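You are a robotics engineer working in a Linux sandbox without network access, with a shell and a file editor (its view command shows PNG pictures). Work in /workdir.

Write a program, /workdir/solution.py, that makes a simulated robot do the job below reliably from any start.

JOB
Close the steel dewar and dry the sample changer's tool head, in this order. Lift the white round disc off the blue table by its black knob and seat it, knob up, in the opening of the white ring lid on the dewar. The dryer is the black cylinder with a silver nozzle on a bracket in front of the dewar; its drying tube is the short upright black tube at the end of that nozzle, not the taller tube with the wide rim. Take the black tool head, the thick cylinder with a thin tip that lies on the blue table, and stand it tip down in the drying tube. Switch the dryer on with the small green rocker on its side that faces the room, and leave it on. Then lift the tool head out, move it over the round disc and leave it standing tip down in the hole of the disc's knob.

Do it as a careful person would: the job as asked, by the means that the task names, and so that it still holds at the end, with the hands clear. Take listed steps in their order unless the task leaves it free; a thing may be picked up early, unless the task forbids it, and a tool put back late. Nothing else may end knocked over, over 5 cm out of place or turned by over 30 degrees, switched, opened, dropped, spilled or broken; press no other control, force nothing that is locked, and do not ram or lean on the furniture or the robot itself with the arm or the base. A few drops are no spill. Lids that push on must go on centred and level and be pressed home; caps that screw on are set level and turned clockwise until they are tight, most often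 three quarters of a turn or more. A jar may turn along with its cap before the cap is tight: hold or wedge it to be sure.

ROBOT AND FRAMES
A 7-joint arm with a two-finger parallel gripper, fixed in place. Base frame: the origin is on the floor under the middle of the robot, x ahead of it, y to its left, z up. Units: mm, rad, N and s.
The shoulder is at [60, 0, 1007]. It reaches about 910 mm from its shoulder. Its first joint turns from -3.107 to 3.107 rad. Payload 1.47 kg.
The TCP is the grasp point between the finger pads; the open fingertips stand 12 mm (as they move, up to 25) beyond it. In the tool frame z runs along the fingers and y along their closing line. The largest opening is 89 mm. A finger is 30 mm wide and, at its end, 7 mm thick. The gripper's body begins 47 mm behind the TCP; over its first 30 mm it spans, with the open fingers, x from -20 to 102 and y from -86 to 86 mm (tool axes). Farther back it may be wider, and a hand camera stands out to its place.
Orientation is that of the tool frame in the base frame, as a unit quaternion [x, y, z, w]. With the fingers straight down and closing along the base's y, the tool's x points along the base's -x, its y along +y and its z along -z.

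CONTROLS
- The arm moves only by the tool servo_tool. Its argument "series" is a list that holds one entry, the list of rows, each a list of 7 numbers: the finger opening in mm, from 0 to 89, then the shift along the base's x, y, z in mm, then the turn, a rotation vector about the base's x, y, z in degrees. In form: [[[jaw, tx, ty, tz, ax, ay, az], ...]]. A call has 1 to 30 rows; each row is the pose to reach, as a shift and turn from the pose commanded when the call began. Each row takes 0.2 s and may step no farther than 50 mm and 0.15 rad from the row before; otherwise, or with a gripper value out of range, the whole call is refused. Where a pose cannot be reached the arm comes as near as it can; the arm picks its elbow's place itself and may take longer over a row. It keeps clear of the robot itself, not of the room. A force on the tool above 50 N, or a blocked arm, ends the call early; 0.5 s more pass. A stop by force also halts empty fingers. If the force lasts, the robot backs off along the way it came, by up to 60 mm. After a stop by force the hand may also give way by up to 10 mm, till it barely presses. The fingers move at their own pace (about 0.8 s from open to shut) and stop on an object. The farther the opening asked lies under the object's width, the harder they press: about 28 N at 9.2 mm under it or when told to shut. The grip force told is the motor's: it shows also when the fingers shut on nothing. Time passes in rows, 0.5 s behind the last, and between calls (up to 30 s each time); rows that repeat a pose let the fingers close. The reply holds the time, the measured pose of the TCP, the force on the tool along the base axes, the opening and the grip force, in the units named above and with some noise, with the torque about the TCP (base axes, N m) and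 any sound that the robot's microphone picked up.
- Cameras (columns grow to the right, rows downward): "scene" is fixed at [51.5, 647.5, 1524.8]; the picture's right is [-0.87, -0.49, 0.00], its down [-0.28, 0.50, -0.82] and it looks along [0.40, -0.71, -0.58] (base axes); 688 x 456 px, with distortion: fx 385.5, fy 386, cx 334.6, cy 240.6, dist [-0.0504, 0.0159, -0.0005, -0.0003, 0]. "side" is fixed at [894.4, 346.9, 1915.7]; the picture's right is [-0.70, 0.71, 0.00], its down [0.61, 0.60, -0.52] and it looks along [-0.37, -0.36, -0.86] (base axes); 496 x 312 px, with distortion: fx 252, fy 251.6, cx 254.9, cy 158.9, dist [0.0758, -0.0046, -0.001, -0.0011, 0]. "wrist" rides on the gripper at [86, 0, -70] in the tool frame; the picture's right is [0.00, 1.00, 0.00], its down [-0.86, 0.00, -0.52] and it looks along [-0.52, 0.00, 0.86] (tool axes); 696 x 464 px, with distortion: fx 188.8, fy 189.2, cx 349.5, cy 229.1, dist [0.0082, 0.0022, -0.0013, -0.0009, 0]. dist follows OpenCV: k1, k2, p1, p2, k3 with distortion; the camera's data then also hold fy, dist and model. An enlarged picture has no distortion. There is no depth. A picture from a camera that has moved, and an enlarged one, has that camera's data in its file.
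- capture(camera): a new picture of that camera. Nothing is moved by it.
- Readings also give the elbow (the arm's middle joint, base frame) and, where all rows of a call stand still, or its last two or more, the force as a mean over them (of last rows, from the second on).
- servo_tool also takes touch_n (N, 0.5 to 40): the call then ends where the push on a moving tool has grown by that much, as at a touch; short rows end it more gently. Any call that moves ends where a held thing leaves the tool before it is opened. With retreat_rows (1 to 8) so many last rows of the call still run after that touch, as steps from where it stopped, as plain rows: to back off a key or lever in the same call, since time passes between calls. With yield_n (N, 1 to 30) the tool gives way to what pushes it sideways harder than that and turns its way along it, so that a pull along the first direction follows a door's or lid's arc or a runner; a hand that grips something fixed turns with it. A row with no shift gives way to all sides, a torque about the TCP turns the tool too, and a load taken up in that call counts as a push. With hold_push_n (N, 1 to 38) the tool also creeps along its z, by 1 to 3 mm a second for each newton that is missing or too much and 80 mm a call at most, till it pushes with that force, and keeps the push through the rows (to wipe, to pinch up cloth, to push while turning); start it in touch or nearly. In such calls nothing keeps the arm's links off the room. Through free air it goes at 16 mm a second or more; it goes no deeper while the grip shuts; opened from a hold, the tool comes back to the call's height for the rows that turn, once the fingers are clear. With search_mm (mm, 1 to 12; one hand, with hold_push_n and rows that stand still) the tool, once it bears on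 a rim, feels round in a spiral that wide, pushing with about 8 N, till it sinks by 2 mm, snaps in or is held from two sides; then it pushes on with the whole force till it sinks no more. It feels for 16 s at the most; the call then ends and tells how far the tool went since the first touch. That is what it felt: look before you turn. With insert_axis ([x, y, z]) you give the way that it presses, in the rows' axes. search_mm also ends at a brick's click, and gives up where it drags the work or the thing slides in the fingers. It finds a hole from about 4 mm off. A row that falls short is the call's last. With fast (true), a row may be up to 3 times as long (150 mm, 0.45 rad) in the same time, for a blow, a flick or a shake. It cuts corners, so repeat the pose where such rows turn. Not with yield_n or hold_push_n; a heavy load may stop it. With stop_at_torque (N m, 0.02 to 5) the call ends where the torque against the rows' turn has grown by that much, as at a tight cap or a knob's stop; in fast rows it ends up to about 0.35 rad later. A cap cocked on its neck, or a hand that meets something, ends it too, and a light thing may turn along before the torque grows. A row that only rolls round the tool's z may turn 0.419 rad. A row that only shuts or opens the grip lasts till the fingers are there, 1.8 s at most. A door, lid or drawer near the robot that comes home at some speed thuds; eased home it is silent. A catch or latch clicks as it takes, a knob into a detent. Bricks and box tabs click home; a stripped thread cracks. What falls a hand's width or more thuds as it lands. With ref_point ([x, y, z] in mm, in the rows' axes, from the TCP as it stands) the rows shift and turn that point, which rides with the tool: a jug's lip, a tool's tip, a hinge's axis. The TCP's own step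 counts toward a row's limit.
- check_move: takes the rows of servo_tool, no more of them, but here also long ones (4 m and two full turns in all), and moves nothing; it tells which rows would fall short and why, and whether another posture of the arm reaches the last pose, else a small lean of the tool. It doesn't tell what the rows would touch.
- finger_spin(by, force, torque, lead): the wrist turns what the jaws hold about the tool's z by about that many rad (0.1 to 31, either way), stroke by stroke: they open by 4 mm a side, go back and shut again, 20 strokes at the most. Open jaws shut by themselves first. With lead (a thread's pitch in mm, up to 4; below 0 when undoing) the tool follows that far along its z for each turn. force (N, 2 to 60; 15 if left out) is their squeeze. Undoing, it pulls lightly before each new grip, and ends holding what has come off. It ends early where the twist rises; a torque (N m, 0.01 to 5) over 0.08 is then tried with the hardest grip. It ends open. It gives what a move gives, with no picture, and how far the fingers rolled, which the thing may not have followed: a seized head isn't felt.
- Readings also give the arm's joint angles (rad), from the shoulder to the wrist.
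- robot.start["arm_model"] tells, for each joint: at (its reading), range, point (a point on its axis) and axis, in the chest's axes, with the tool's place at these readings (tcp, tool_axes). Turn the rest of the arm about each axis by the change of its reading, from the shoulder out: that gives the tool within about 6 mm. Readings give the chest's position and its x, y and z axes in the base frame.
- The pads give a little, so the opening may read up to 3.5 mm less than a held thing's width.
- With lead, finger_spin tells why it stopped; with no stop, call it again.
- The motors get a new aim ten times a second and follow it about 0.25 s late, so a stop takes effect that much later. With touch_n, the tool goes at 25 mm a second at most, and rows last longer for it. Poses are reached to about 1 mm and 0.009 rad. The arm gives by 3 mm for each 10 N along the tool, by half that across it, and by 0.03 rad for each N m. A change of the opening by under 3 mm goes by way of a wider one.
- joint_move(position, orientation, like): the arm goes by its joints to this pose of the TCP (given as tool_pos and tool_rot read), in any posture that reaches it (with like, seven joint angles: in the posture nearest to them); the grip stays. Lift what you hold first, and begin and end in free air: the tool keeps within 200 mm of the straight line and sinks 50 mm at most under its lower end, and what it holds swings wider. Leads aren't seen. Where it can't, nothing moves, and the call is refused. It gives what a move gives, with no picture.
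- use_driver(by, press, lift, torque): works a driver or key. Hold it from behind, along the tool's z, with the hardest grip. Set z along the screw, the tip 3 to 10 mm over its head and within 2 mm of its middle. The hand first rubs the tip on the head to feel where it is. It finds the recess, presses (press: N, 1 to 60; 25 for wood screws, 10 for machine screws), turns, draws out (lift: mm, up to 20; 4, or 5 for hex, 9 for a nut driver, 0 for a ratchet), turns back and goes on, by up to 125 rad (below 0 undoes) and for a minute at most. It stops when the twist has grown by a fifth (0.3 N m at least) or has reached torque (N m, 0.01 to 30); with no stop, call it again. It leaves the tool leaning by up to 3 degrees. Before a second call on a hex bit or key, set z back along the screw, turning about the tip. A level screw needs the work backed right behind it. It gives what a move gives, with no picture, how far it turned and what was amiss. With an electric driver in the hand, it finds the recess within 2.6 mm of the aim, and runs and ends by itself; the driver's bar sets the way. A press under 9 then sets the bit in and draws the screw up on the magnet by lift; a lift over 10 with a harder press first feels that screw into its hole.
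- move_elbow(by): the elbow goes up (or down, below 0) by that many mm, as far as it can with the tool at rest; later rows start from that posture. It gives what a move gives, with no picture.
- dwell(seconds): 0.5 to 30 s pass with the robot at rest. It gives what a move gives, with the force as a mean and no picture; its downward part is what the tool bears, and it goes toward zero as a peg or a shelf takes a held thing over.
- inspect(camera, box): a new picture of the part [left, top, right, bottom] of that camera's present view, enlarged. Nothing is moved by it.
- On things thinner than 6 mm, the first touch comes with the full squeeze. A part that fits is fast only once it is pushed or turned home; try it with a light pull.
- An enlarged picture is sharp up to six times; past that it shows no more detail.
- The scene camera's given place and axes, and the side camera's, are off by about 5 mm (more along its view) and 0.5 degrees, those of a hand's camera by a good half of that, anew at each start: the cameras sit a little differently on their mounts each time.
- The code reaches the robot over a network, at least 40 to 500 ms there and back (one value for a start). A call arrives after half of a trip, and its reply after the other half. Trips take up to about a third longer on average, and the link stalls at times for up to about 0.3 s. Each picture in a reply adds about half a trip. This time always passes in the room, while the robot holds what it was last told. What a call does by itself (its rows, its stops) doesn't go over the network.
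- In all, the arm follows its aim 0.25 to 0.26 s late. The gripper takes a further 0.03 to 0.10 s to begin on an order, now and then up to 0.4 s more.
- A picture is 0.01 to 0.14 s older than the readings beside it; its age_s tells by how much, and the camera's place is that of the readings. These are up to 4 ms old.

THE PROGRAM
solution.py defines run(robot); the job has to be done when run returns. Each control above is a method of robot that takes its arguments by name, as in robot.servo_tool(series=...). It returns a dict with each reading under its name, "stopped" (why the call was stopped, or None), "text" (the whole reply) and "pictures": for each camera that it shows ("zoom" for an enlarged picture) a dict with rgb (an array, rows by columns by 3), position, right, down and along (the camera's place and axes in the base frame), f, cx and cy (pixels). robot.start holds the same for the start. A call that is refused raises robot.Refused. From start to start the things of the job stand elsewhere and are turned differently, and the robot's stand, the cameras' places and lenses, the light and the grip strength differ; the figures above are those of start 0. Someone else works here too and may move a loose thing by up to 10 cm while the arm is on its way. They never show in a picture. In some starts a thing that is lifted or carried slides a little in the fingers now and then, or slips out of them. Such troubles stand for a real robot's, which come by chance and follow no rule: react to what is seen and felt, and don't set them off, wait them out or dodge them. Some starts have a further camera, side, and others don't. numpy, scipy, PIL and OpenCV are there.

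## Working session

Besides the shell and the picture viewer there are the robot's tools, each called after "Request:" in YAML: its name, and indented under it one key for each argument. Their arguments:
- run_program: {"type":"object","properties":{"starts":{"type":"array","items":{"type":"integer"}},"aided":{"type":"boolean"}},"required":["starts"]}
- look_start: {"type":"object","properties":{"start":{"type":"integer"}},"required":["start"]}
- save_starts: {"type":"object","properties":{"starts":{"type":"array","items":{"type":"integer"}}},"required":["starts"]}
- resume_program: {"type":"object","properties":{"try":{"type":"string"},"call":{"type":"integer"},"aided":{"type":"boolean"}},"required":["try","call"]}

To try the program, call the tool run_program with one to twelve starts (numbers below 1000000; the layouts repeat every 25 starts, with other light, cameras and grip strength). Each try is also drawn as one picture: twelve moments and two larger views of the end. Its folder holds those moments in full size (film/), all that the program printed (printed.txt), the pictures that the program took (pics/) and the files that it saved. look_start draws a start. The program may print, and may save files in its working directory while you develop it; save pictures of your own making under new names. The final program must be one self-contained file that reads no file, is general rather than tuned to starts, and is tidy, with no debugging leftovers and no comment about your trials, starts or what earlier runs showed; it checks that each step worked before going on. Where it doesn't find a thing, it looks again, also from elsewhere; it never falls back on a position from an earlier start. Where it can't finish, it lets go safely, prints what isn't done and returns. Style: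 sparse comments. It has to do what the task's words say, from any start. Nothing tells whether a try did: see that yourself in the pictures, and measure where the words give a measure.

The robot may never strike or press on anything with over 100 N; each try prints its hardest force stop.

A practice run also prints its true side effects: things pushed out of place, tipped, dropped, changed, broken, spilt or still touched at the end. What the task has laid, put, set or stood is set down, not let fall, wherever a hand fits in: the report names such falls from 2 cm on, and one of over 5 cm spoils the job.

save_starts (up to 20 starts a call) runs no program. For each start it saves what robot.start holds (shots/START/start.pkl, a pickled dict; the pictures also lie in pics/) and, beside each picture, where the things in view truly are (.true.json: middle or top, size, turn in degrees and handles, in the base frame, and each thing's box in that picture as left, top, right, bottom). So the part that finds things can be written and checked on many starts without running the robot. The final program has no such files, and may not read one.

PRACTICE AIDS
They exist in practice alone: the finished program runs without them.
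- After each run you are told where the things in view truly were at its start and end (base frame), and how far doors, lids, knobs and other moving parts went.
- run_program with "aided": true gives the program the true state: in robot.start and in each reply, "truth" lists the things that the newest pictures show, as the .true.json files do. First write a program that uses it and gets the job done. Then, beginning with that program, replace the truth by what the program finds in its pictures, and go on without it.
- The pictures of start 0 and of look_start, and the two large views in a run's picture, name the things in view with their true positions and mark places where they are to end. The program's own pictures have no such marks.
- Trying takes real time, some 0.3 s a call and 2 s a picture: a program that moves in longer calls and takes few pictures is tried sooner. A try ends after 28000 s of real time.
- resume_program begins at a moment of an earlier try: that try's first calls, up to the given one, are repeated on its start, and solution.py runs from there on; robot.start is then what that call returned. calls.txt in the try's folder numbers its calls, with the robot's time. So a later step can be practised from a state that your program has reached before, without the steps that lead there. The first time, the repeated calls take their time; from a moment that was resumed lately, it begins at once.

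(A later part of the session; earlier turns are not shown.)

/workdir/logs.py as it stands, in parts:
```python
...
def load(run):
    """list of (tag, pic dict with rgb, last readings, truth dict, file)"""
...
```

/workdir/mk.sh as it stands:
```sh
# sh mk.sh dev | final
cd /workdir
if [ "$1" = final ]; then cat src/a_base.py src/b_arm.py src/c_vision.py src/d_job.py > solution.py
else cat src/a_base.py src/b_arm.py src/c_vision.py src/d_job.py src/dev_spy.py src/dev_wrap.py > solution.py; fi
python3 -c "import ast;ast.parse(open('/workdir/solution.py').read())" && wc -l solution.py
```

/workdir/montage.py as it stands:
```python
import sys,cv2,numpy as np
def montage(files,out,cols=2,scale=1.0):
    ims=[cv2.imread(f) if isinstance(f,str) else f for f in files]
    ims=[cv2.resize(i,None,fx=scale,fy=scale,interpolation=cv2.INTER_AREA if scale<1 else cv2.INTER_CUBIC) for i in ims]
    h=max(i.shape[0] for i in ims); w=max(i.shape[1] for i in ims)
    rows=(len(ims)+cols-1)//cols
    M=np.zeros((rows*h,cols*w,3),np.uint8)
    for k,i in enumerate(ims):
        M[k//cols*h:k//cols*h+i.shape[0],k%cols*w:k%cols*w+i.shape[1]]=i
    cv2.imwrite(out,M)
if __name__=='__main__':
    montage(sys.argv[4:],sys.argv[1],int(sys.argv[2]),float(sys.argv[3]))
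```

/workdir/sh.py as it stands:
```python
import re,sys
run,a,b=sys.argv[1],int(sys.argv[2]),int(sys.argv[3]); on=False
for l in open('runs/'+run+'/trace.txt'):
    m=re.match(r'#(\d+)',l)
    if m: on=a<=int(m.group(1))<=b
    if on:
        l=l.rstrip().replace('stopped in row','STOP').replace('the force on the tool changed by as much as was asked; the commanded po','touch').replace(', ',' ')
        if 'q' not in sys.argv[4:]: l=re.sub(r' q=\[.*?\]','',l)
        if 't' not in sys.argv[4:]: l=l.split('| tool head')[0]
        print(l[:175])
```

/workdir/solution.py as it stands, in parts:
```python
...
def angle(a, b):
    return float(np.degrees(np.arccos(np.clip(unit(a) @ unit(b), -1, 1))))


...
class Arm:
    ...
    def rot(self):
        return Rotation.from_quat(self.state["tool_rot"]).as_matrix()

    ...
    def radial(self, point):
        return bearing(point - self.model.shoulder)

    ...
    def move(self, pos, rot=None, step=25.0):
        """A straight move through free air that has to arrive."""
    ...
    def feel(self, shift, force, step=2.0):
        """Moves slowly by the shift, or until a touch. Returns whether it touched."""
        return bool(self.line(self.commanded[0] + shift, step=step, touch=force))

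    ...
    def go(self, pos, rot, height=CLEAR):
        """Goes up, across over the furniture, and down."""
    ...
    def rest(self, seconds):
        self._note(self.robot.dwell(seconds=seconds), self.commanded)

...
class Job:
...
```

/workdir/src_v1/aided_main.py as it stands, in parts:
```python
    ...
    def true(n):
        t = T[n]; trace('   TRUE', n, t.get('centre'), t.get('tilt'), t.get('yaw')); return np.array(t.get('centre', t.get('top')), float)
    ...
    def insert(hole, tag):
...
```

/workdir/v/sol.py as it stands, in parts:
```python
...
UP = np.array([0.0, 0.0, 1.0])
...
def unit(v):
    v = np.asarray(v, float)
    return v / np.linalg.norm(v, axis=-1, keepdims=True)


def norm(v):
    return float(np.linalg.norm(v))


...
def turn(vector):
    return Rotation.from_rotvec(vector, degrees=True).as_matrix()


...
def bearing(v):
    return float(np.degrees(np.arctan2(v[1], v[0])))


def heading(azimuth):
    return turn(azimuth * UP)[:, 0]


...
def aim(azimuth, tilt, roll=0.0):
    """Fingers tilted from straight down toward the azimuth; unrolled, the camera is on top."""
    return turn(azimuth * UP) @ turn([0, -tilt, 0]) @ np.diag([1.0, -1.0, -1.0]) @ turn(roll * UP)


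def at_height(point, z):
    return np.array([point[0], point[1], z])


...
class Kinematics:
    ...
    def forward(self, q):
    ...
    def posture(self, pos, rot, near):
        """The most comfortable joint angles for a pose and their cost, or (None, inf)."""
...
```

```bash
cd /workdir && cat > t31.py <<'E'
import sys,pickle,json,glob,numpy as np
sys.path.insert(0,'v'); from sol import *
np.set_printoptions(precision=2,suppress=True,linewidth=200)
for s in (24,11,22,12):
    L=pickle.load(open(f'runs/037_start{s}/log.pkl','rb')); K=Kinematics(L[0]['out'])
    idx=[i for i,e in enumerate(L) if e['call']=='joint_move' and L[i-1]['last'].get('opening',99)<35][:3]
    for i in idx:
        q0=np.array(L[i-1]['last']['joint angles']); q1=np.array(L[i]['out']['joint angles'])
        z=[(lambda p,r:(p+r@[-121,0,4])[2])(*K.forward(q0+(q1-q0)*k)[:2]) for k in np.linspace(0,1,7)]
        z2=[K.forward(q0+(q1-q0)*k)[0][2] for k in np.linspace(0,1,7)]
        print(s,i,'tip',np.round(z),'tcp',np.round(z2), 'dt %.1f'%(L[i]['out']['t']-L[i-1]['last']['t']),'\n    ',q0,'like',np.array(L[i]['kw']['like']),'got',q1)
E
python3 t31.py; grep -h REFUSED runs/037*/trace.txt | cut -c1-250 | sort | uniq -c | head; python3 sh.py 037_start24 26 36 q
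```

```text
24 29 tip [834. 848. 862. 875. 885. 893. 898.] tcp [844. 843. 846. 852. 864. 880. 900.] dt 4.1 
     [ 0.56  1.03  0.35  0.85 -0.29  1.35 -2.87] like [ 0.72  0.5  -0.    1.96  0.   -0.11 -1.57] got [ 0.71  0.5   0.01  1.96 -0.02 -0.1  -1.56]
24 35 tip [954. 945. 941. 940. 942. 948. 955.] tcp [1075. 1066. 1062. 1061. 1063. 1069. 1076.] dt 3.4 
     [ 0.23  0.59  0.64  2.03  0.07 -0.98 -0.38] like [ 0.39  0.32 -0.    2.35  0.   -1.1  -0.  ] got [ 0.38  0.32  0.01  2.35 -0.01 -1.09  0.  ]
24 38 tip [955. 956. 956. 957. 956. 956. 955.] tcp [1076. 1077. 1077. 1078. 1077. 1077. 1076.] dt 2.4 
     [ 0.65  0.74  0.15  1.62  0.03 -0.79 -0.12] like [ 0.39  0.32 -0.    2.35  0.   -1.1  -0.  ] got [ 0.36  0.32  0.03  2.35  0.   -1.09 -0.02]
11 29 tip [835. 849. 864. 876. 887. 894. 898.] tcp [845. 844. 847. 853. 865. 881. 901.] dt 4.4 
     [ 0.57  1.04  0.33  0.83 -0.27  1.35 -2.88] like [ 0.72  0.5  -0.    1.96  0.   -0.11 -1.57] got [ 0.7   0.5   0.01  1.95 -0.04 -0.09 -1.54]
11 35 tip [956. 947. 941. 940. 942. 947. 954.] tcp [1077. 1068. 1062. 1061. 1063. 1068. 1075.] dt 4.3 
     [ 0.21  0.59  0.65  2.03  0.07 -0.96 -0.39] like [ 0.39  0.32 -0.    2.35  0.   -1.1  -0.  ] got [ 0.38  0.32  0.01  2.35 -0.01 -1.09 -0.  ]
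11 38 tip [954. 955. 955. 956. 956. 955. 954.] tcp [1075. 1076. 1076. 1077. 1077. 1076. 1075.] dt 2.4 
     [ 0.66  0.74  0.15  1.62  0.03 -0.79 -0.13] like [ 0.39  0.32 -0.    2.35  0.   -1.1  -0.  ] got [ 0.35  0.32  0.04  2.35  0.01 -1.1  -0.01]
22 28 tip [836. 847. 857. 866. 872. 876. 879.] tcp [844. 846. 849. 855. 863. 872. 883.] dt 2.8 
     [ 1.44  1.05  0.3   0.81 -0.24  1.34 -2.82] like [ 1.58  0.52  0.    1.93  0.   -0.1  -1.57] got [ 1.34  0.62  0.28  1.74  0.05  0.15 -1.89]
12 28 tip [839. 853. 867. 878. 887. 894. 899.] tcp [845. 845. 847. 853. 864. 880. 901.] dt 3.6 
     [ 0.45  1.06  0.41  0.82 -0.36  1.34 -2.96] like [ 0.62  0.52 -0.    1.92 -0.   -0.09 -1.57] got [ 0.62  0.52  0.    1.92 -0.   -0.09 -1.57]
12 29 tip [899. 815. 761. 739. 752. 794. 855.] tcp [901. 843. 813. 817. 853. 911. 976.] dt 4.6 
     [ 0.62  0.52  0.    1.92 -0.   -0.09 -1.57] like [ 0.62  0.77 -0.    1.95 -0.   -1.15  0.  ] got [ 1.47  1.41 -1.34  1.97  0.08 -1.11  1.27]
12 36 tip [955. 913. 878. 848. 826. 813. 808.] tcp [1076. 1034.  998.  969.  946.  932.  928.] dt 2.4 
     [ 1.29  1.19 -1.54  2.19 -0.19 -1.16  1.32] like [ 0.98  0.98 -0.77  1.89 -0.1  -0.97  0.66] got [ 0.96  0.96 -0.74  1.89 -0.08 -0.96  0.62]
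      2 #104 joint_move REFUSED it found no way there; nothing moved
      2 #108 joint_move REFUSED it found no way there; nothing moved
      2 #30 joint_move REFUSED it found no way there; nothing moved
      1 #33 joint_move REFUSED it found no way there; nothing moved
      2 #37 joint_move REFUSED it found no way there; nothing moved
      1 #40 joint_move REFUSED it found no way there; nothing moved
      2 #41 joint_move REFUSED it found no way there; nothing moved
      1 #44 joint_move REFUSED it found no way there; nothing moved
      2 #46 joint_move REFUSED it found no way there; nothing moved
      1 #49 joint_move REFUSED it found no way there; nothing moved
#26 inspect held | round disc [612.0 239.0 815.0] t0 y-111.0 
#27 servo t=67 p=[578.3 456.2 844.6] F=[-0.8 0.3 -2.8] o=28.6 q=[0.56 1.03 0.35 0.85 -0.29 1.35 -2.87]
#28 inspect held | round disc [612.0 239.0 815.0] t0 y-111.0 
#29 joint t=71 p=[579.0 455.7 900.2] F=[-0.1 0.5 -3.4] o=29.2 q=[0.71 0.5 0.01 1.96 -0.02 -0.1 -1.56]
#30 joint_move REFUSED it found no way there; nothing moved
#31 servo t=79 p=[595.7 471.5 944.2] F=[-0.4 -0.4 -4.4] o=29.2 q=[0.45 0.68 0.36 1.97 0.11 -0.75 -0.92]
#32 servo t=83 p=[579.5 454.9 975.8] F=[0.2 -0.4 -4.1] o=29.2 q=[0.27 0.85 0.58 1.99 -0.04 -1.16 -0.41]
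#33 servo t=85 p=[580.4 457.3 1074.4] F=[0.2 1.0 -4.5] o=29.2 q=[0.23 0.59 0.64 2.03 0.07 -0.98 -0.38]
#34 inspect held | round disc [612.0 239.0 815.0] t0 y-111.0 
#35 capture held | round disc [612.0 239.0 815.0] t0 y-111.0 
#36 joint t=89 p=[629.2 232.2 1075.3] F=[0.1 0.3 -3.9] o=29.2 q=[0.38 0.32 0.01 2.35 -0.01 -1.09 0.0]
```

```bash
cd /workdir && grep -n 'tube\|rocker' runs/031_start20/trace.txt | cut -c1-90 | head; cd runs/031_start20/pics; ls *.png | tr '\n' ' '; cat ../../../logs.py
```

```text
53:>> find_tube
54:>> locate-tube
56:#40 capture locate-tube | round disc [597.0, 288.0, 1023.0] t0 y-51.0 | tool head [127.
57:#41 inspect measure-tube | round disc [597.0, 288.0, 1023.0] t0 y-51.0 | tool head [127
60:#43 inspect measure-tube | round disc [597.0, 288.0, 1023.0] t0 y-51.0 | tool head [127
101:>> find_rocker
104:#74 inspect find_rocker | round disc [597.0, 288.0, 1023.0] t0 y-51.0 | tool head [696
106:#76 inspect find_rocker | round disc [597.0, 288.0, 1023.0] t0 y-51.0 | tool head [696
000_scene.png 000_side.png 000_wrist.png 003_wrist.png 004_zoom.png 006_zoom.png 009_zoom.png 011_zoom.png 014_zoom.png 017_wrist.png 018_zoom.png 023_zoom.png 028_zoom.png 050_zoom.png 053_wrist.png 054_zoom.png 056_zoom.png 060_wrist.png 061_zoom.png 065_zoom.png 068_zoom.png 078_zoom.png 082_zoom.png 089_zoom.png 095_zoom.png 097_zoom.png 100_zoom.png 104_zoom.png 113_zoom.png 123_zoom.png 130_zoom.png import pickle, glob, os, cv2, json, numpy as np
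def load(run):
    """list of (tag, pic dict with rgb, last readings, truth dict, file)"""
    L=pickle.load(open(run+'/log.pkl','rb'))
    files=sorted(glob.glob(run+'/pics/*.png'))
    files=[f for f in files if not os.path.basename(f).startswith('000_')]
    out=[]; k=0; T={}
    for i,l in enumerate(L):
        T=dict(T); T.update({t['name']:t for t in l['out'].get('truth',[])})
        for name,p in l['pics'].items():
            if i==0: f=run+'/pics/000_%s.png'%name
            else:
                if k>=len(files): continue
                f=files[k]; k+=1
            p=dict(p); p['file']=f
            out.append(dict(tag=l['tag'],name=name,pic=p,last=l['last'],truth=T,seen={t['name']:t for t in l['out'].get('truth',[])},file=f))
    return out
def rgb(e):
    e['pic']['rgb']=cv2.imread(e['file'])[...,::-1].copy(); return e['pic']
def get(run,tag):
    return [e for e in load(run) if e['tag']==tag]
if __name__=='__main__':
    import sys
    from montage import montage
    runs=sys.argv[3].split(','); tags=sys.argv[4:]
    fs=[e['file'] for r in runs for t in tags for e in get('runs/'+r,t)]
    print(fs); montage(fs,'v/a.png',int(sys.argv[1]),float(sys.argv[2]))
```

```bash
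cd /workdir/runs/031_start20/pics; python3 - <<'E'
import cv2,sys
sys.path.insert(0,'/workdir')
from montage import montage
a=cv2.imread('053_wrist.png')[60:330,150:555]
a=cv2.resize(a,(696,464),interpolation=cv2.INTER_CUBIC)
montage([a,'054_zoom.png','056_zoom.png','089_zoom.png'],'/workdir/v/m1.png',2,1.0)
E
```

```text
(no output)
```

View /workdir/v/m1.png

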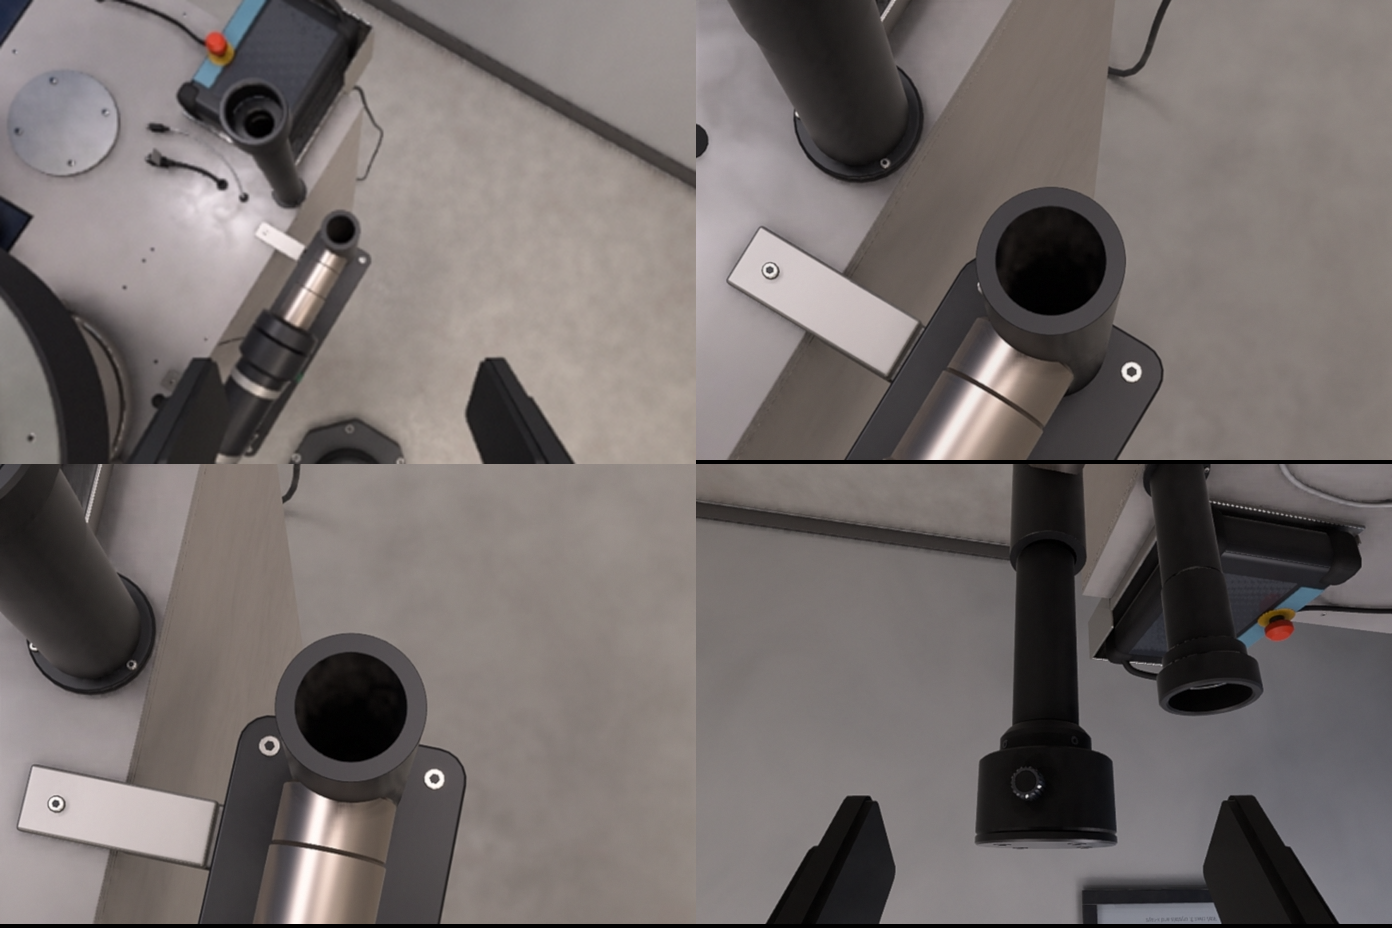

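```bash
cd /workdir && cat > t32.py <<'E'
import sys,pickle,json,glob,numpy as np
sys.path.insert(0,'v'); from sol import *
np.set_printoptions(precision=1,suppress=True,linewidth=200)
def ray(n,u,v):
    d=json.load(open('runs/031_start20/pics/'+n+'.json'))
    return np.array(d['position']),unit((u-d['cx'])/d['f']*np.array(d['right'])+(v-d['cy'])/d['f']*np.array(d['down'])+d['along']),d['f']
def tri(*R):
    A=[np.eye(3)-np.outer(r[1],r[1]) for r in R]; return np.linalg.solve(sum(A),sum(a@r[0] for a,r in zip(A,R)))
st=lambda p:turn(-45*UP)@(p-[599,291,0])
c=lambda u,v:(150+u*405/696,60+v*270/464)
a=ray('053_wrist',*c(255,110)); b=ray('089_zoom',514,229)
p=tri(a,b); print('tall',st(p),'r',52/b[2]*norm(p-b[0]))
for name,uv,z in (('tube',(341,229),926.5),('ring front top',(283,322),900),('ring back top',(270,352),900),('ring front axis',(285,325),868)):
    e,d,f=ray('053_wrist',*c(*uv)); q=e+d*(z-e[2])/d[2]; print(name,st(q), 'mm/px',norm(q-e)/f*405/696)
E
python3 t32.py; cd runs/031_start20/pics; python3 ../../../montage.py ../../../v/m1.png 2 0.9 095_zoom.png 097_zoom.png $(ls ../film/* | sed -n '7p;8p')
```

```text
tall [-139.6 -421.8  980.7] r 32.79275648959839
tube [-246.7 -385.1  926.5] mm/px 0.9976441969666118
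ring front top [-242.1 -275.3  900. ] mm/px 1.0659772026047094
ring back top [-246.9 -242.   900. ] mm/px 1.0812307989501169
ring front axis [-241.3 -269.6  868. ] mm/px 1.1654211346561192
```

View /workdir/v/m1.png

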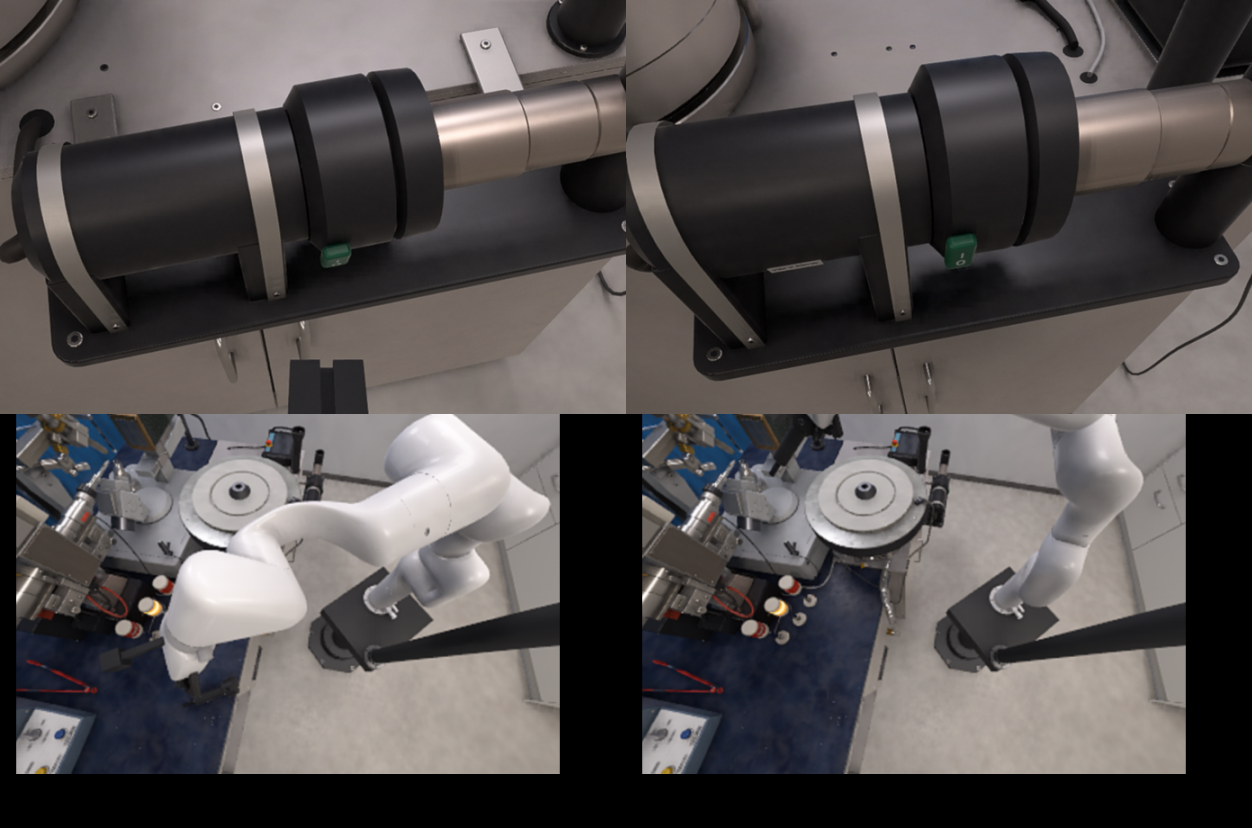

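```bash
cd /workdir && cat > t30.py <<'E'
import sys,pickle,json,glob,numpy as np
sys.path.insert(0,'v'); from sol import *
np.set_printoptions(precision=2,suppress=True,linewidth=220)
seen=set(); OFF=float(sys.argv[1]); ROLL=float(sys.argv[2])
for s in (0,1,2,3,4,8,15,19):
    S=pickle.load(open(f'shots/{s}/start.pkl','rb')); K=Kinematics(S)
    T={}
    for f in glob.glob(f'shots/{s}/pics/*.true.json'):
        d=json.load(open(f)); d=d if isinstance(d,list) else d.get('things',d)
        for t in d: T[t['name']]=t
    L=T.get('ring lid') or T['ring lid seat']; lid=np.array(L.get('centre') or L['top'],float); yaw=L['yaw']+90
    W=lambda u,v,z: at_height(lid+turn(yaw*UP)@[u,v,0],z)
    rad=lambda p: bearing(p-K.shoulder)
    a=aim(32+yaw,83)[:,2]; g=W(-27,640,825)-20*a+6*UP
    for lean in range(13,30):
        r=aim(32+yaw,lean); q,c=K.posture(g+25*UP,r,np.zeros(7))
        if q is not None and q[3]>0.7: break
    print(s,'r=%.0f lean'%(norm((g-K.shoulder)[:2])),lean,q)
    w=g+110*UP+70*heading(yaw); q1,c=K.posture(w,aim(rad(w),75,ROLL),q)
    w2=at_height(w,1200); q2,c=K.posture(w2,aim(rad(w)+OFF,90,180),q1)
    pts=np.array([[105,0,44],[102,21,-47],[102,-21,-47],[0,86,-47],[0,-86,-47],[-68,0,10],[0,0,25]])
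    for n,(qa,qb) in (('W1',(q,q1)),('W2',(q1,q2))):
        F=[K.forward(qa+(qb-qa)*k)[:2] for k in np.linspace(0,1,6)]
        print('    ',n,qb,'low',np.round([(p+pts@r.T)[:,2].min() for p,r in F]),'tcp',np.round([p[2] for p,r in F]),'r',np.round([norm((p-K.shoulder)[:2]) for p,r in F]))
    for name,p in (('tube',W(-244,-386,994)),('knob',W(0,0,1106))):
        print('    ',name,*[K.posture(p,aim(rad(p)+OFF,t,180),q2)[0] for t in (70,90)])
E
python3 t30.py 25 90
```

```text
0 r=707 lean 13 [ 0.63  0.77 -0.    1.31 -0.02  0.83  0.08]
     W1 [ 0.57  0.81 -0.    1.73  0.   -0.7   1.57] low [833. 823. 829. 853. 863. 873.] tcp [858. 859. 870. 889. 914. 943.] r [707. 743. 769. 781. 780. 765.]
     W2 [ 0.31  0.79 -0.07  0.99 -1.29 -0.78 -1.88] low [ 873.  968. 1023. 1060. 1102. 1095.] tcp [ 943. 1022. 1089. 1142. 1178. 1200.] r [765. 789. 796. 791. 779. 765.]
     tube [-1.29  0.68 -0.03  1.61 -1.25 -0.74 -2.27] [-1.21  0.86 -0.09  1.65 -0.77 -1.14 -2.67]
     knob [-0.69  0.38  0.02  1.68 -1.55 -0.72 -1.93] [-0.63  0.48 -0.01  1.92 -0.89 -1.05 -2.59]
1 r=737 lean 13 [ 0.69  0.91 -0.    1.07 -0.03  0.94  0.14]
     W1 [ 0.62  0.88 -0.    1.58  0.   -0.63  1.57] low [833. 823. 830. 854. 863. 873.] tcp [858. 859. 870. 889. 914. 943.] r [737. 774. 799. 812. 810. 793.]
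     W2 [0.49 0.52 0.07 1.28 1.93 0.54 1.12] low [ 873.  905.  911.  915.  971. 1095.] tcp [ 943.  965.  980. 1011. 1081. 1200.] r [793. 802. 799. 795. 797. 793.]
     tube [-1.28  0.56 -0.01  1.85 -1.15 -0.78 -2.43] [-1.09  0.77 -0.2   1.86 -0.73 -1.26 -2.69]
     knob [-0.58  0.33 -0.04  1.76 -1.51 -0.74 -1.97] [-0.57  0.44 -0.01  1.98 -0.88 -1.07 -2.61]
2 r=705 lean 13 [ 1.6   0.76 -0.01  1.32 -0.07  0.84  0.29]
     W1 [ 1.52  0.79 -0.    1.77  0.   -0.73  1.57] low [833. 823. 831. 855. 862. 873.] tcp [858. 859. 869. 888. 914. 943.] r [705. 740. 764. 776. 773. 756.]
     W2 [ 1.26  0.74 -0.06  1.11 -1.25 -0.79 -1.96] low [ 873.  966. 1019. 1057. 1100. 1095.] tcp [ 943. 1019. 1085. 1138. 1176. 1200.] r [756. 778. 785. 781. 770. 756.]
     tube [-0.63  0.35 -0.    2.22 -1.07 -0.87 -2.61] [-0.37  0.62 -0.23  2.2  -0.74 -1.41 -2.82]
     knob [ 0.41  0.06 -0.28  2.15 -1.43 -0.82 -2.14] [ 0.23  0.22 -0.06  2.34 -0.9  -1.19 -2.69]
3 r=741 lean 13 [ 1.65  0.94 -0.01  1.01 -0.07  0.97  0.34]
     W1 [ 1.56  0.88  0.    1.6  -0.   -0.64  1.57] low [833. 824. 831. 855. 862. 873.] tcp [858. 859. 869. 888. 914. 943.] r [741. 778. 802. 813. 809. 790.]
     W2 [1.42 0.51 0.09 1.3  1.94 0.53 1.1 ] low [ 873.  905.  910.  914.  970. 1095.] tcp [ 943.  965.  979. 1010. 1081. 1200.] r [790. 799. 795. 791. 793. 790.]
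     tube [-0.59  0.26 -0.03  2.38 -1.06 -0.93 -2.67] [-0.46  0.02  0.    2.51  2.36  1.11  0.42]
     knob [ 0.35  0.04 -0.15  2.19 -1.44 -0.82 -2.15] [ 0.32  0.2  -0.06  2.38 -0.9  -1.2  -2.7 ]
4 r=776 lean 16 [ 1.61  1.11 -0.03  0.72 -0.05  1.04  0.28]
     W1 [ 1.52  0.99  0.    1.38 -0.   -0.53  1.57] low [830. 824. 833. 857. 863. 873.] tcp [858. 861. 873. 891. 916. 943.] r [776. 812. 837. 848. 844. 827.]
     W2 [1.39 0.67 0.11 1.06 1.81 0.49 1.23] low [ 873.  909.  921.  930.  983. 1095.] tcp [ 943.  970.  992. 1027. 1093. 1200.] r [827. 836. 836. 834. 834. 827.]
     tube [-0.52  0.32 -0.    2.28 -1.06 -0.89 -2.64] [-0.38  0.1   0.01  2.41  2.38  1.08  0.42]
     knob [ 0.28  0.18 -0.02  1.99 -1.45 -0.77 -2.09] [ 0.34  0.32 -0.02  2.19 -0.88 -1.14 -2.66]
8 r=488 lean 13 [ 0.7   0.09 -0.    2.35 -0.07  0.48  0.2 ]
     W1 [ 0.61  0.37 -0.    2.61  0.   -1.15  1.57] low [833. 821. 828. 852. 860. 873.] tcp [858. 857. 867. 886. 912. 943.] r [488. 524. 549. 561. 559. 543.]
     W2 [ 0.19  0.02 -0.    2.23 -1.07 -1.03 -2.39] low [ 873.  954. 1001. 1043. 1093. 1095.] tcp [ 943. 1006. 1068. 1122. 1167. 1200.] r [543. 566. 574. 572. 560. 543.]
     tube [-1.59  0.73 -0.04  1.51 -1.29 -0.73 -2.2 ] [-1.55  0.9  -0.04  1.58 -0.8  -1.09 -2.66]
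     knob [-1.1  -0.01  0.    2.24 -1.44 -0.83 -2.16] [-0.99  0.16 -0.06  2.43 -0.91 -1.22 -2.71]
15 r=670 lean 13 [ 1.66  0.64 -0.01  1.53 -0.09  0.76  0.37]
     W1 [ 1.56  0.7   0.    1.94 -0.   -0.81  1.57] low [833. 823. 831. 855. 861. 873.] tcp [858. 858. 868. 887. 913. 943.] r [670. 705. 728. 739. 736. 719.]
     W2 [ 1.2   0.57  0.1   1.43 -1.17 -0.8  -2.18] low [ 873.  958. 1007. 1047. 1094. 1095.] tcp [ 943. 1011. 1074. 1127. 1169. 1200.] r [719. 739. 746. 743. 733. 719.]
     tube [-0.72  0.3  -0.    2.31 -1.06 -0.9  -2.65] [-0.58  0.08  0.01  2.44  2.37  1.09  0.42]
     knob [ 0.33 -0.08 -0.28  2.32 -1.46 -0.83 -2.17] [ 0.15  0.1  -0.04  2.51 -0.93 -1.24 -2.72]
19 r=486 lean 13 [ 0.86  0.09 -0.    2.35 -0.14  0.49  0.41]
     W1 [ 0.74  0.36 -0.    2.64  0.   -1.17  1.57] low [833. 822. 829. 853. 859. 873.] tcp [858. 856. 865. 884. 911. 943.] r [486. 522. 546. 557. 553. 536.]
     W2 [ 0.32 -0.    0.    2.26 -1.08 -1.04 -2.39] low [ 873.  954. 1001. 1043. 1093. 1095.] tcp [ 943. 1006. 1068. 1122. 1167. 1200.] r [536. 558. 567. 564. 553. 536.]
     tube [-1.69  0.55 -0.01  1.87 -1.15 -0.79 -2.44] [-1.5   0.76 -0.2   1.87 -0.73 -1.27 -2.7 ]
     knob [-0.68 -0.6  -0.06  2.59  1.59  0.49  1.32] [-1.13 -0.02  0.01  2.66 -0.99 -1.28 -2.73]
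```

```bash
cd /workdir && cat > src/exp14.py <<'E'

def _run(robot):
    job = Job(robot); arm = job.arm
    p = np.array([700., 500., 1000.])
    az = arm.radial(p) - 25
    arm.go(p, aim(az, 60, 180))
    for t in (60, 70, 80, 90):
        arm.move(at_height(p, 935), aim(az, t, 180))
        s = arm.feel(-80 * UP, 2, step=2)
        arm.rest(0.6)
        print(t, s, np.round(arm.pos, 1), round(angle(arm.rot[:, 2], -UP), 1), arm.state['mean force'], arm.state['ft_torque'], np.round(arm.joints, 2))
        arm.move(at_height(p, 935))
    print(robot.inspect(camera='scene', box=[100, 200, 300, 340])['text'][:10])
E
sh mk.sh dev; cat src/exp14.py >> solution.py
```

```text
907 solution.py
```

Request:
run_program:
  starts: [24]
  aided: true

```text
start 24: the program ran to its end; ended at 38 s after 20 calls; force stops 0; side effects: tool head is still touched; picture: runs/038_start24/film.png
truly, at the start (base frame, mm): round disc middle [612.0, 239.0, 815.0], turned -111.0 degrees; ring lid seat top [629.0, -168.0, 1008.0], turned -90.0 degrees; tool head middle [602.0, 472.0, 825.0], turned -90.0 degrees; drying tube top [385.0, -554.0, 882.0], turned -90.0 degrees; dryer switch middle [347.0, -398.0, 863.0], turned to 12.0 degrees (shut 12.0, open -12.0); disc port top [612.0, 239.0, 786.0], turned -111.0 degrees; ring lid middle [629.0, -168.0, 1005.0], turned -90.0 degrees
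truly, at the end (base frame, mm): round disc middle [612.0, 239.0, 815.0], turned -111.0 degrees; ring lid seat top [629.0, -168.0, 1008.0], turned -90.0 degrees; tool head middle [602.0, 472.0, 825.0], turned -90.0 degrees; drying tube top [385.0, -554.0, 882.0], turned -90.0 degrees; dryer switch middle [347.0, -398.0, 863.0], turned to 12.0 degrees (shut 12.0, open -12.0); disc port top [612.0, 239.0, 786.0], turned -111.0 degrees; left shutter lamp middle [852.0, 327.0, 885.0], turned -90.0 degrees; x-ray lamp middle [814.0, 250.0, 885.0], turned -90.0 degrees; left mirror knob middle [940.0, 312.0, 1039.0], turned to 0.0 degrees (shut -150.0, open 150.0); lamp lead middle [888.0, 269.0, 809.0]; scan button middle [988.0, 650.0, 863.0], slid to -0.0 (shut 0.0, open 3.0); right shutter lamp middle [799.0, 174.0, 885.0], turned -90.0 degrees; lamp lead middle [866.0, 215.0, 809.0]; right shutter button middle [988.0, 740.0, 863.0], slid to -0.0 (shut 0.0, open 3.0); lamp lead middle [861.0, 163.0, 809.0]; voltage dial middle [1060.0, 664.0, 866.0], turned to 270.0 degrees (shut 0.0, open 270.0)
truly, parts that move: dryer switch turns from 12 (shut) to -12 (open) degrees: 12 at the start, 12 to 12 on the way, 12 at the end; left mirror knob turns from -150 (shut) to 150 (open) degrees: 0 at the start, 0 to 0 on the way, 0 at the end; scan button slides from 0 (shut) to 3 (open) mm: -0 at the start, -0 to -0 on the way, -0 at the end; right shutter button slides from 0 (shut) to 3 (open) mm: -0 at the start, -0 to -0 on the way, -0 at the end; voltage dial turns from 0 (shut) to 270 (open) degrees: 270 at the start, 270 to 270 on the way, 270 at the end
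60 True [699.1 499.9 889.6] 60.0 [-0.19, -0.08, 0.42] [-0.03, 0.0, 0.04] [ 0.92  0.94 -0.38  1.24 -1.24  0.23 -1.4 ]
70 True [701.  499.8 909.1] 69.8 [0.3, 0.09, 0.0] [-0.01, 0.03, 0.03] [ 1.07  0.98 -0.61  1.23 -1.58  0.21 -0.92]
80 True [699.9 502.  927.2] 80.2 [0.15, -0.2, 0.48] [0.0, 0.02, 0.02] [ 1.18  1.01 -0.72  1.25 -1.87  0.33 -0.53]
90 True [699.9 499.6 941.1] 89.7 [0.44, 0.04, 1.96] [-0.04, 0.15, -0.05] [ 1.1   0.94 -0.5   1.33 -2.16  0.63 -0.41]
3.17 times
```

```bash
cd /workdir && sed -i 's/p = np.array(\[700., 500., 1000.\])/p = np.array([575., 490., 1000.])/; s/at_height(p, 935)/at_height(p, 950)/g; s/box=\[100, 200, 300, 340\]/box=[50, 150, 400, 400]/' src/exp14.py && sh mk.sh dev; cat src/exp14.py >> solution.py
```

```text
907 solution.py
```

Request:
run_program:
  starts: [8]
  aided: true

```text
start 8: the program ran to its end; ended at 60 s after 24 calls; force stops 0; side effects: none; picture: runs/039_start8/film.png
truly, at the start (base frame, mm): round disc middle [478.0, 50.0, 815.0], turned 24.0 degrees; ring lid seat top [479.0, -318.0, 1008.0], turned -90.0 degrees; tool head middle [452.0, 322.0, 825.0], turned -90.0 degrees; drying tube top [235.0, -704.0, 882.0], turned -90.0 degrees; disc port top [478.0, 50.0, 786.0], turned 24.0 degrees
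truly, at the end (base frame, mm): round disc middle [478.0, 50.0, 815.0], turned 24.0 degrees; ring lid seat top [479.0, -318.0, 1008.0], turned -90.0 degrees; tool head middle [452.0, 322.0, 825.0], turned -90.0 degrees; drying tube top [235.0, -704.0, 882.0], turned -90.0 degrees; disc port top [478.0, 50.0, 786.0], turned 24.0 degrees; scan button middle [838.0, 500.0, 863.0], slid to -0.0 (shut 0.0, open 3.0); right shutter button middle [838.0, 590.0, 863.0], slid to -0.0 (shut 0.0, open 3.0); left shutter button middle [838.0, 680.0, 863.0], slid to -0.0 (shut 0.0, open 3.0); left shutter lamp middle [702.0, 177.0, 885.0], turned -90.0 degrees; voltage dial middle [910.0, 514.0, 866.0], turned to 270.0 degrees (shut 0.0, open 270.0); cold stream switch middle [910.0, 626.0, 866.0], turned to 90.0 degrees (shut 0.0, open 90.0); red sample pin middle [710.0, 819.0, 831.0], turned -90.0 degrees; white sample pin middle [690.0, 833.0, 831.0], turned -90.0 degrees; x-ray off button middle [838.0, 770.0, 863.0], slid to -0.0 (shut 0.0, open 3.0); blue sample pin middle [730.0, 833.0, 831.0], turned -90.0 degrees; red sample puck middle [710.0, 840.0, 812.0], turned -90.0 degrees
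truly, parts that move: right mirror knob turns from -150 (shut) to 150 (open) degrees: 40 at the start, 40 to 40 on the way, 40 at the end; goniometer turntable turns from -16 (shut) to 16 (open) degrees: 0 at the start, 0 to 0 on the way, 0 at the end; left mirror knob turns from -150 (shut) to 150 (open) degrees: 0 at the start, 0 to 0 on the way, 0 at the end; scan button slides from 0 (shut) to 3 (open) mm: -0 at the start, -0 to -0 on the way, -0 at the end; right shutter button slides from 0 (shut) to 3 (open) mm: -0 at the start, -0 to -0 on the way, -0 at the end; left shutter button slides from 0 (shut) to 3 (open) mm: -0 at the start, -0 to -0 on the way, -0 at the end; voltage dial turns from 0 (shut) to 270 (open) degrees: 270 at the start, 270 to 270 on the way, 270 at the end; cold stream switch turns from 0 (shut) to 90 (open) degrees: 90 at the start, 90 to 90 on the way, 90 at the end
60 False [575.  490.3 870.8] 59.8 [-0.02, -0.03, 0.15] [-0.01, 0.02, -0.04] [ 0.95  0.63 -0.17  1.7  -1.91  0.39 -0.86]
70 True [575.  489.9 872.5] 70.1 [-0.06, -0.2, 0.43] [0.03, 0.0, 0.04] [ 1.    0.64 -0.18  1.76 -2.2   0.58 -0.55]
80 True [574.9 490.3 891.1] 79.7 [0.24, 0.15, 0.29] [-0.02, 0.05, 0.0] [ 1.03  0.63 -0.16  1.82 -2.32  0.78 -0.42]
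90 True [574.8 489.7 908.6] 90.3 [0.0, -0.1, 0.4] [0.0, 0.01, -0.04] [ 1.07  0.65 -0.17  1.86 -2.4   1.02 -0.34]
1.74 times
```

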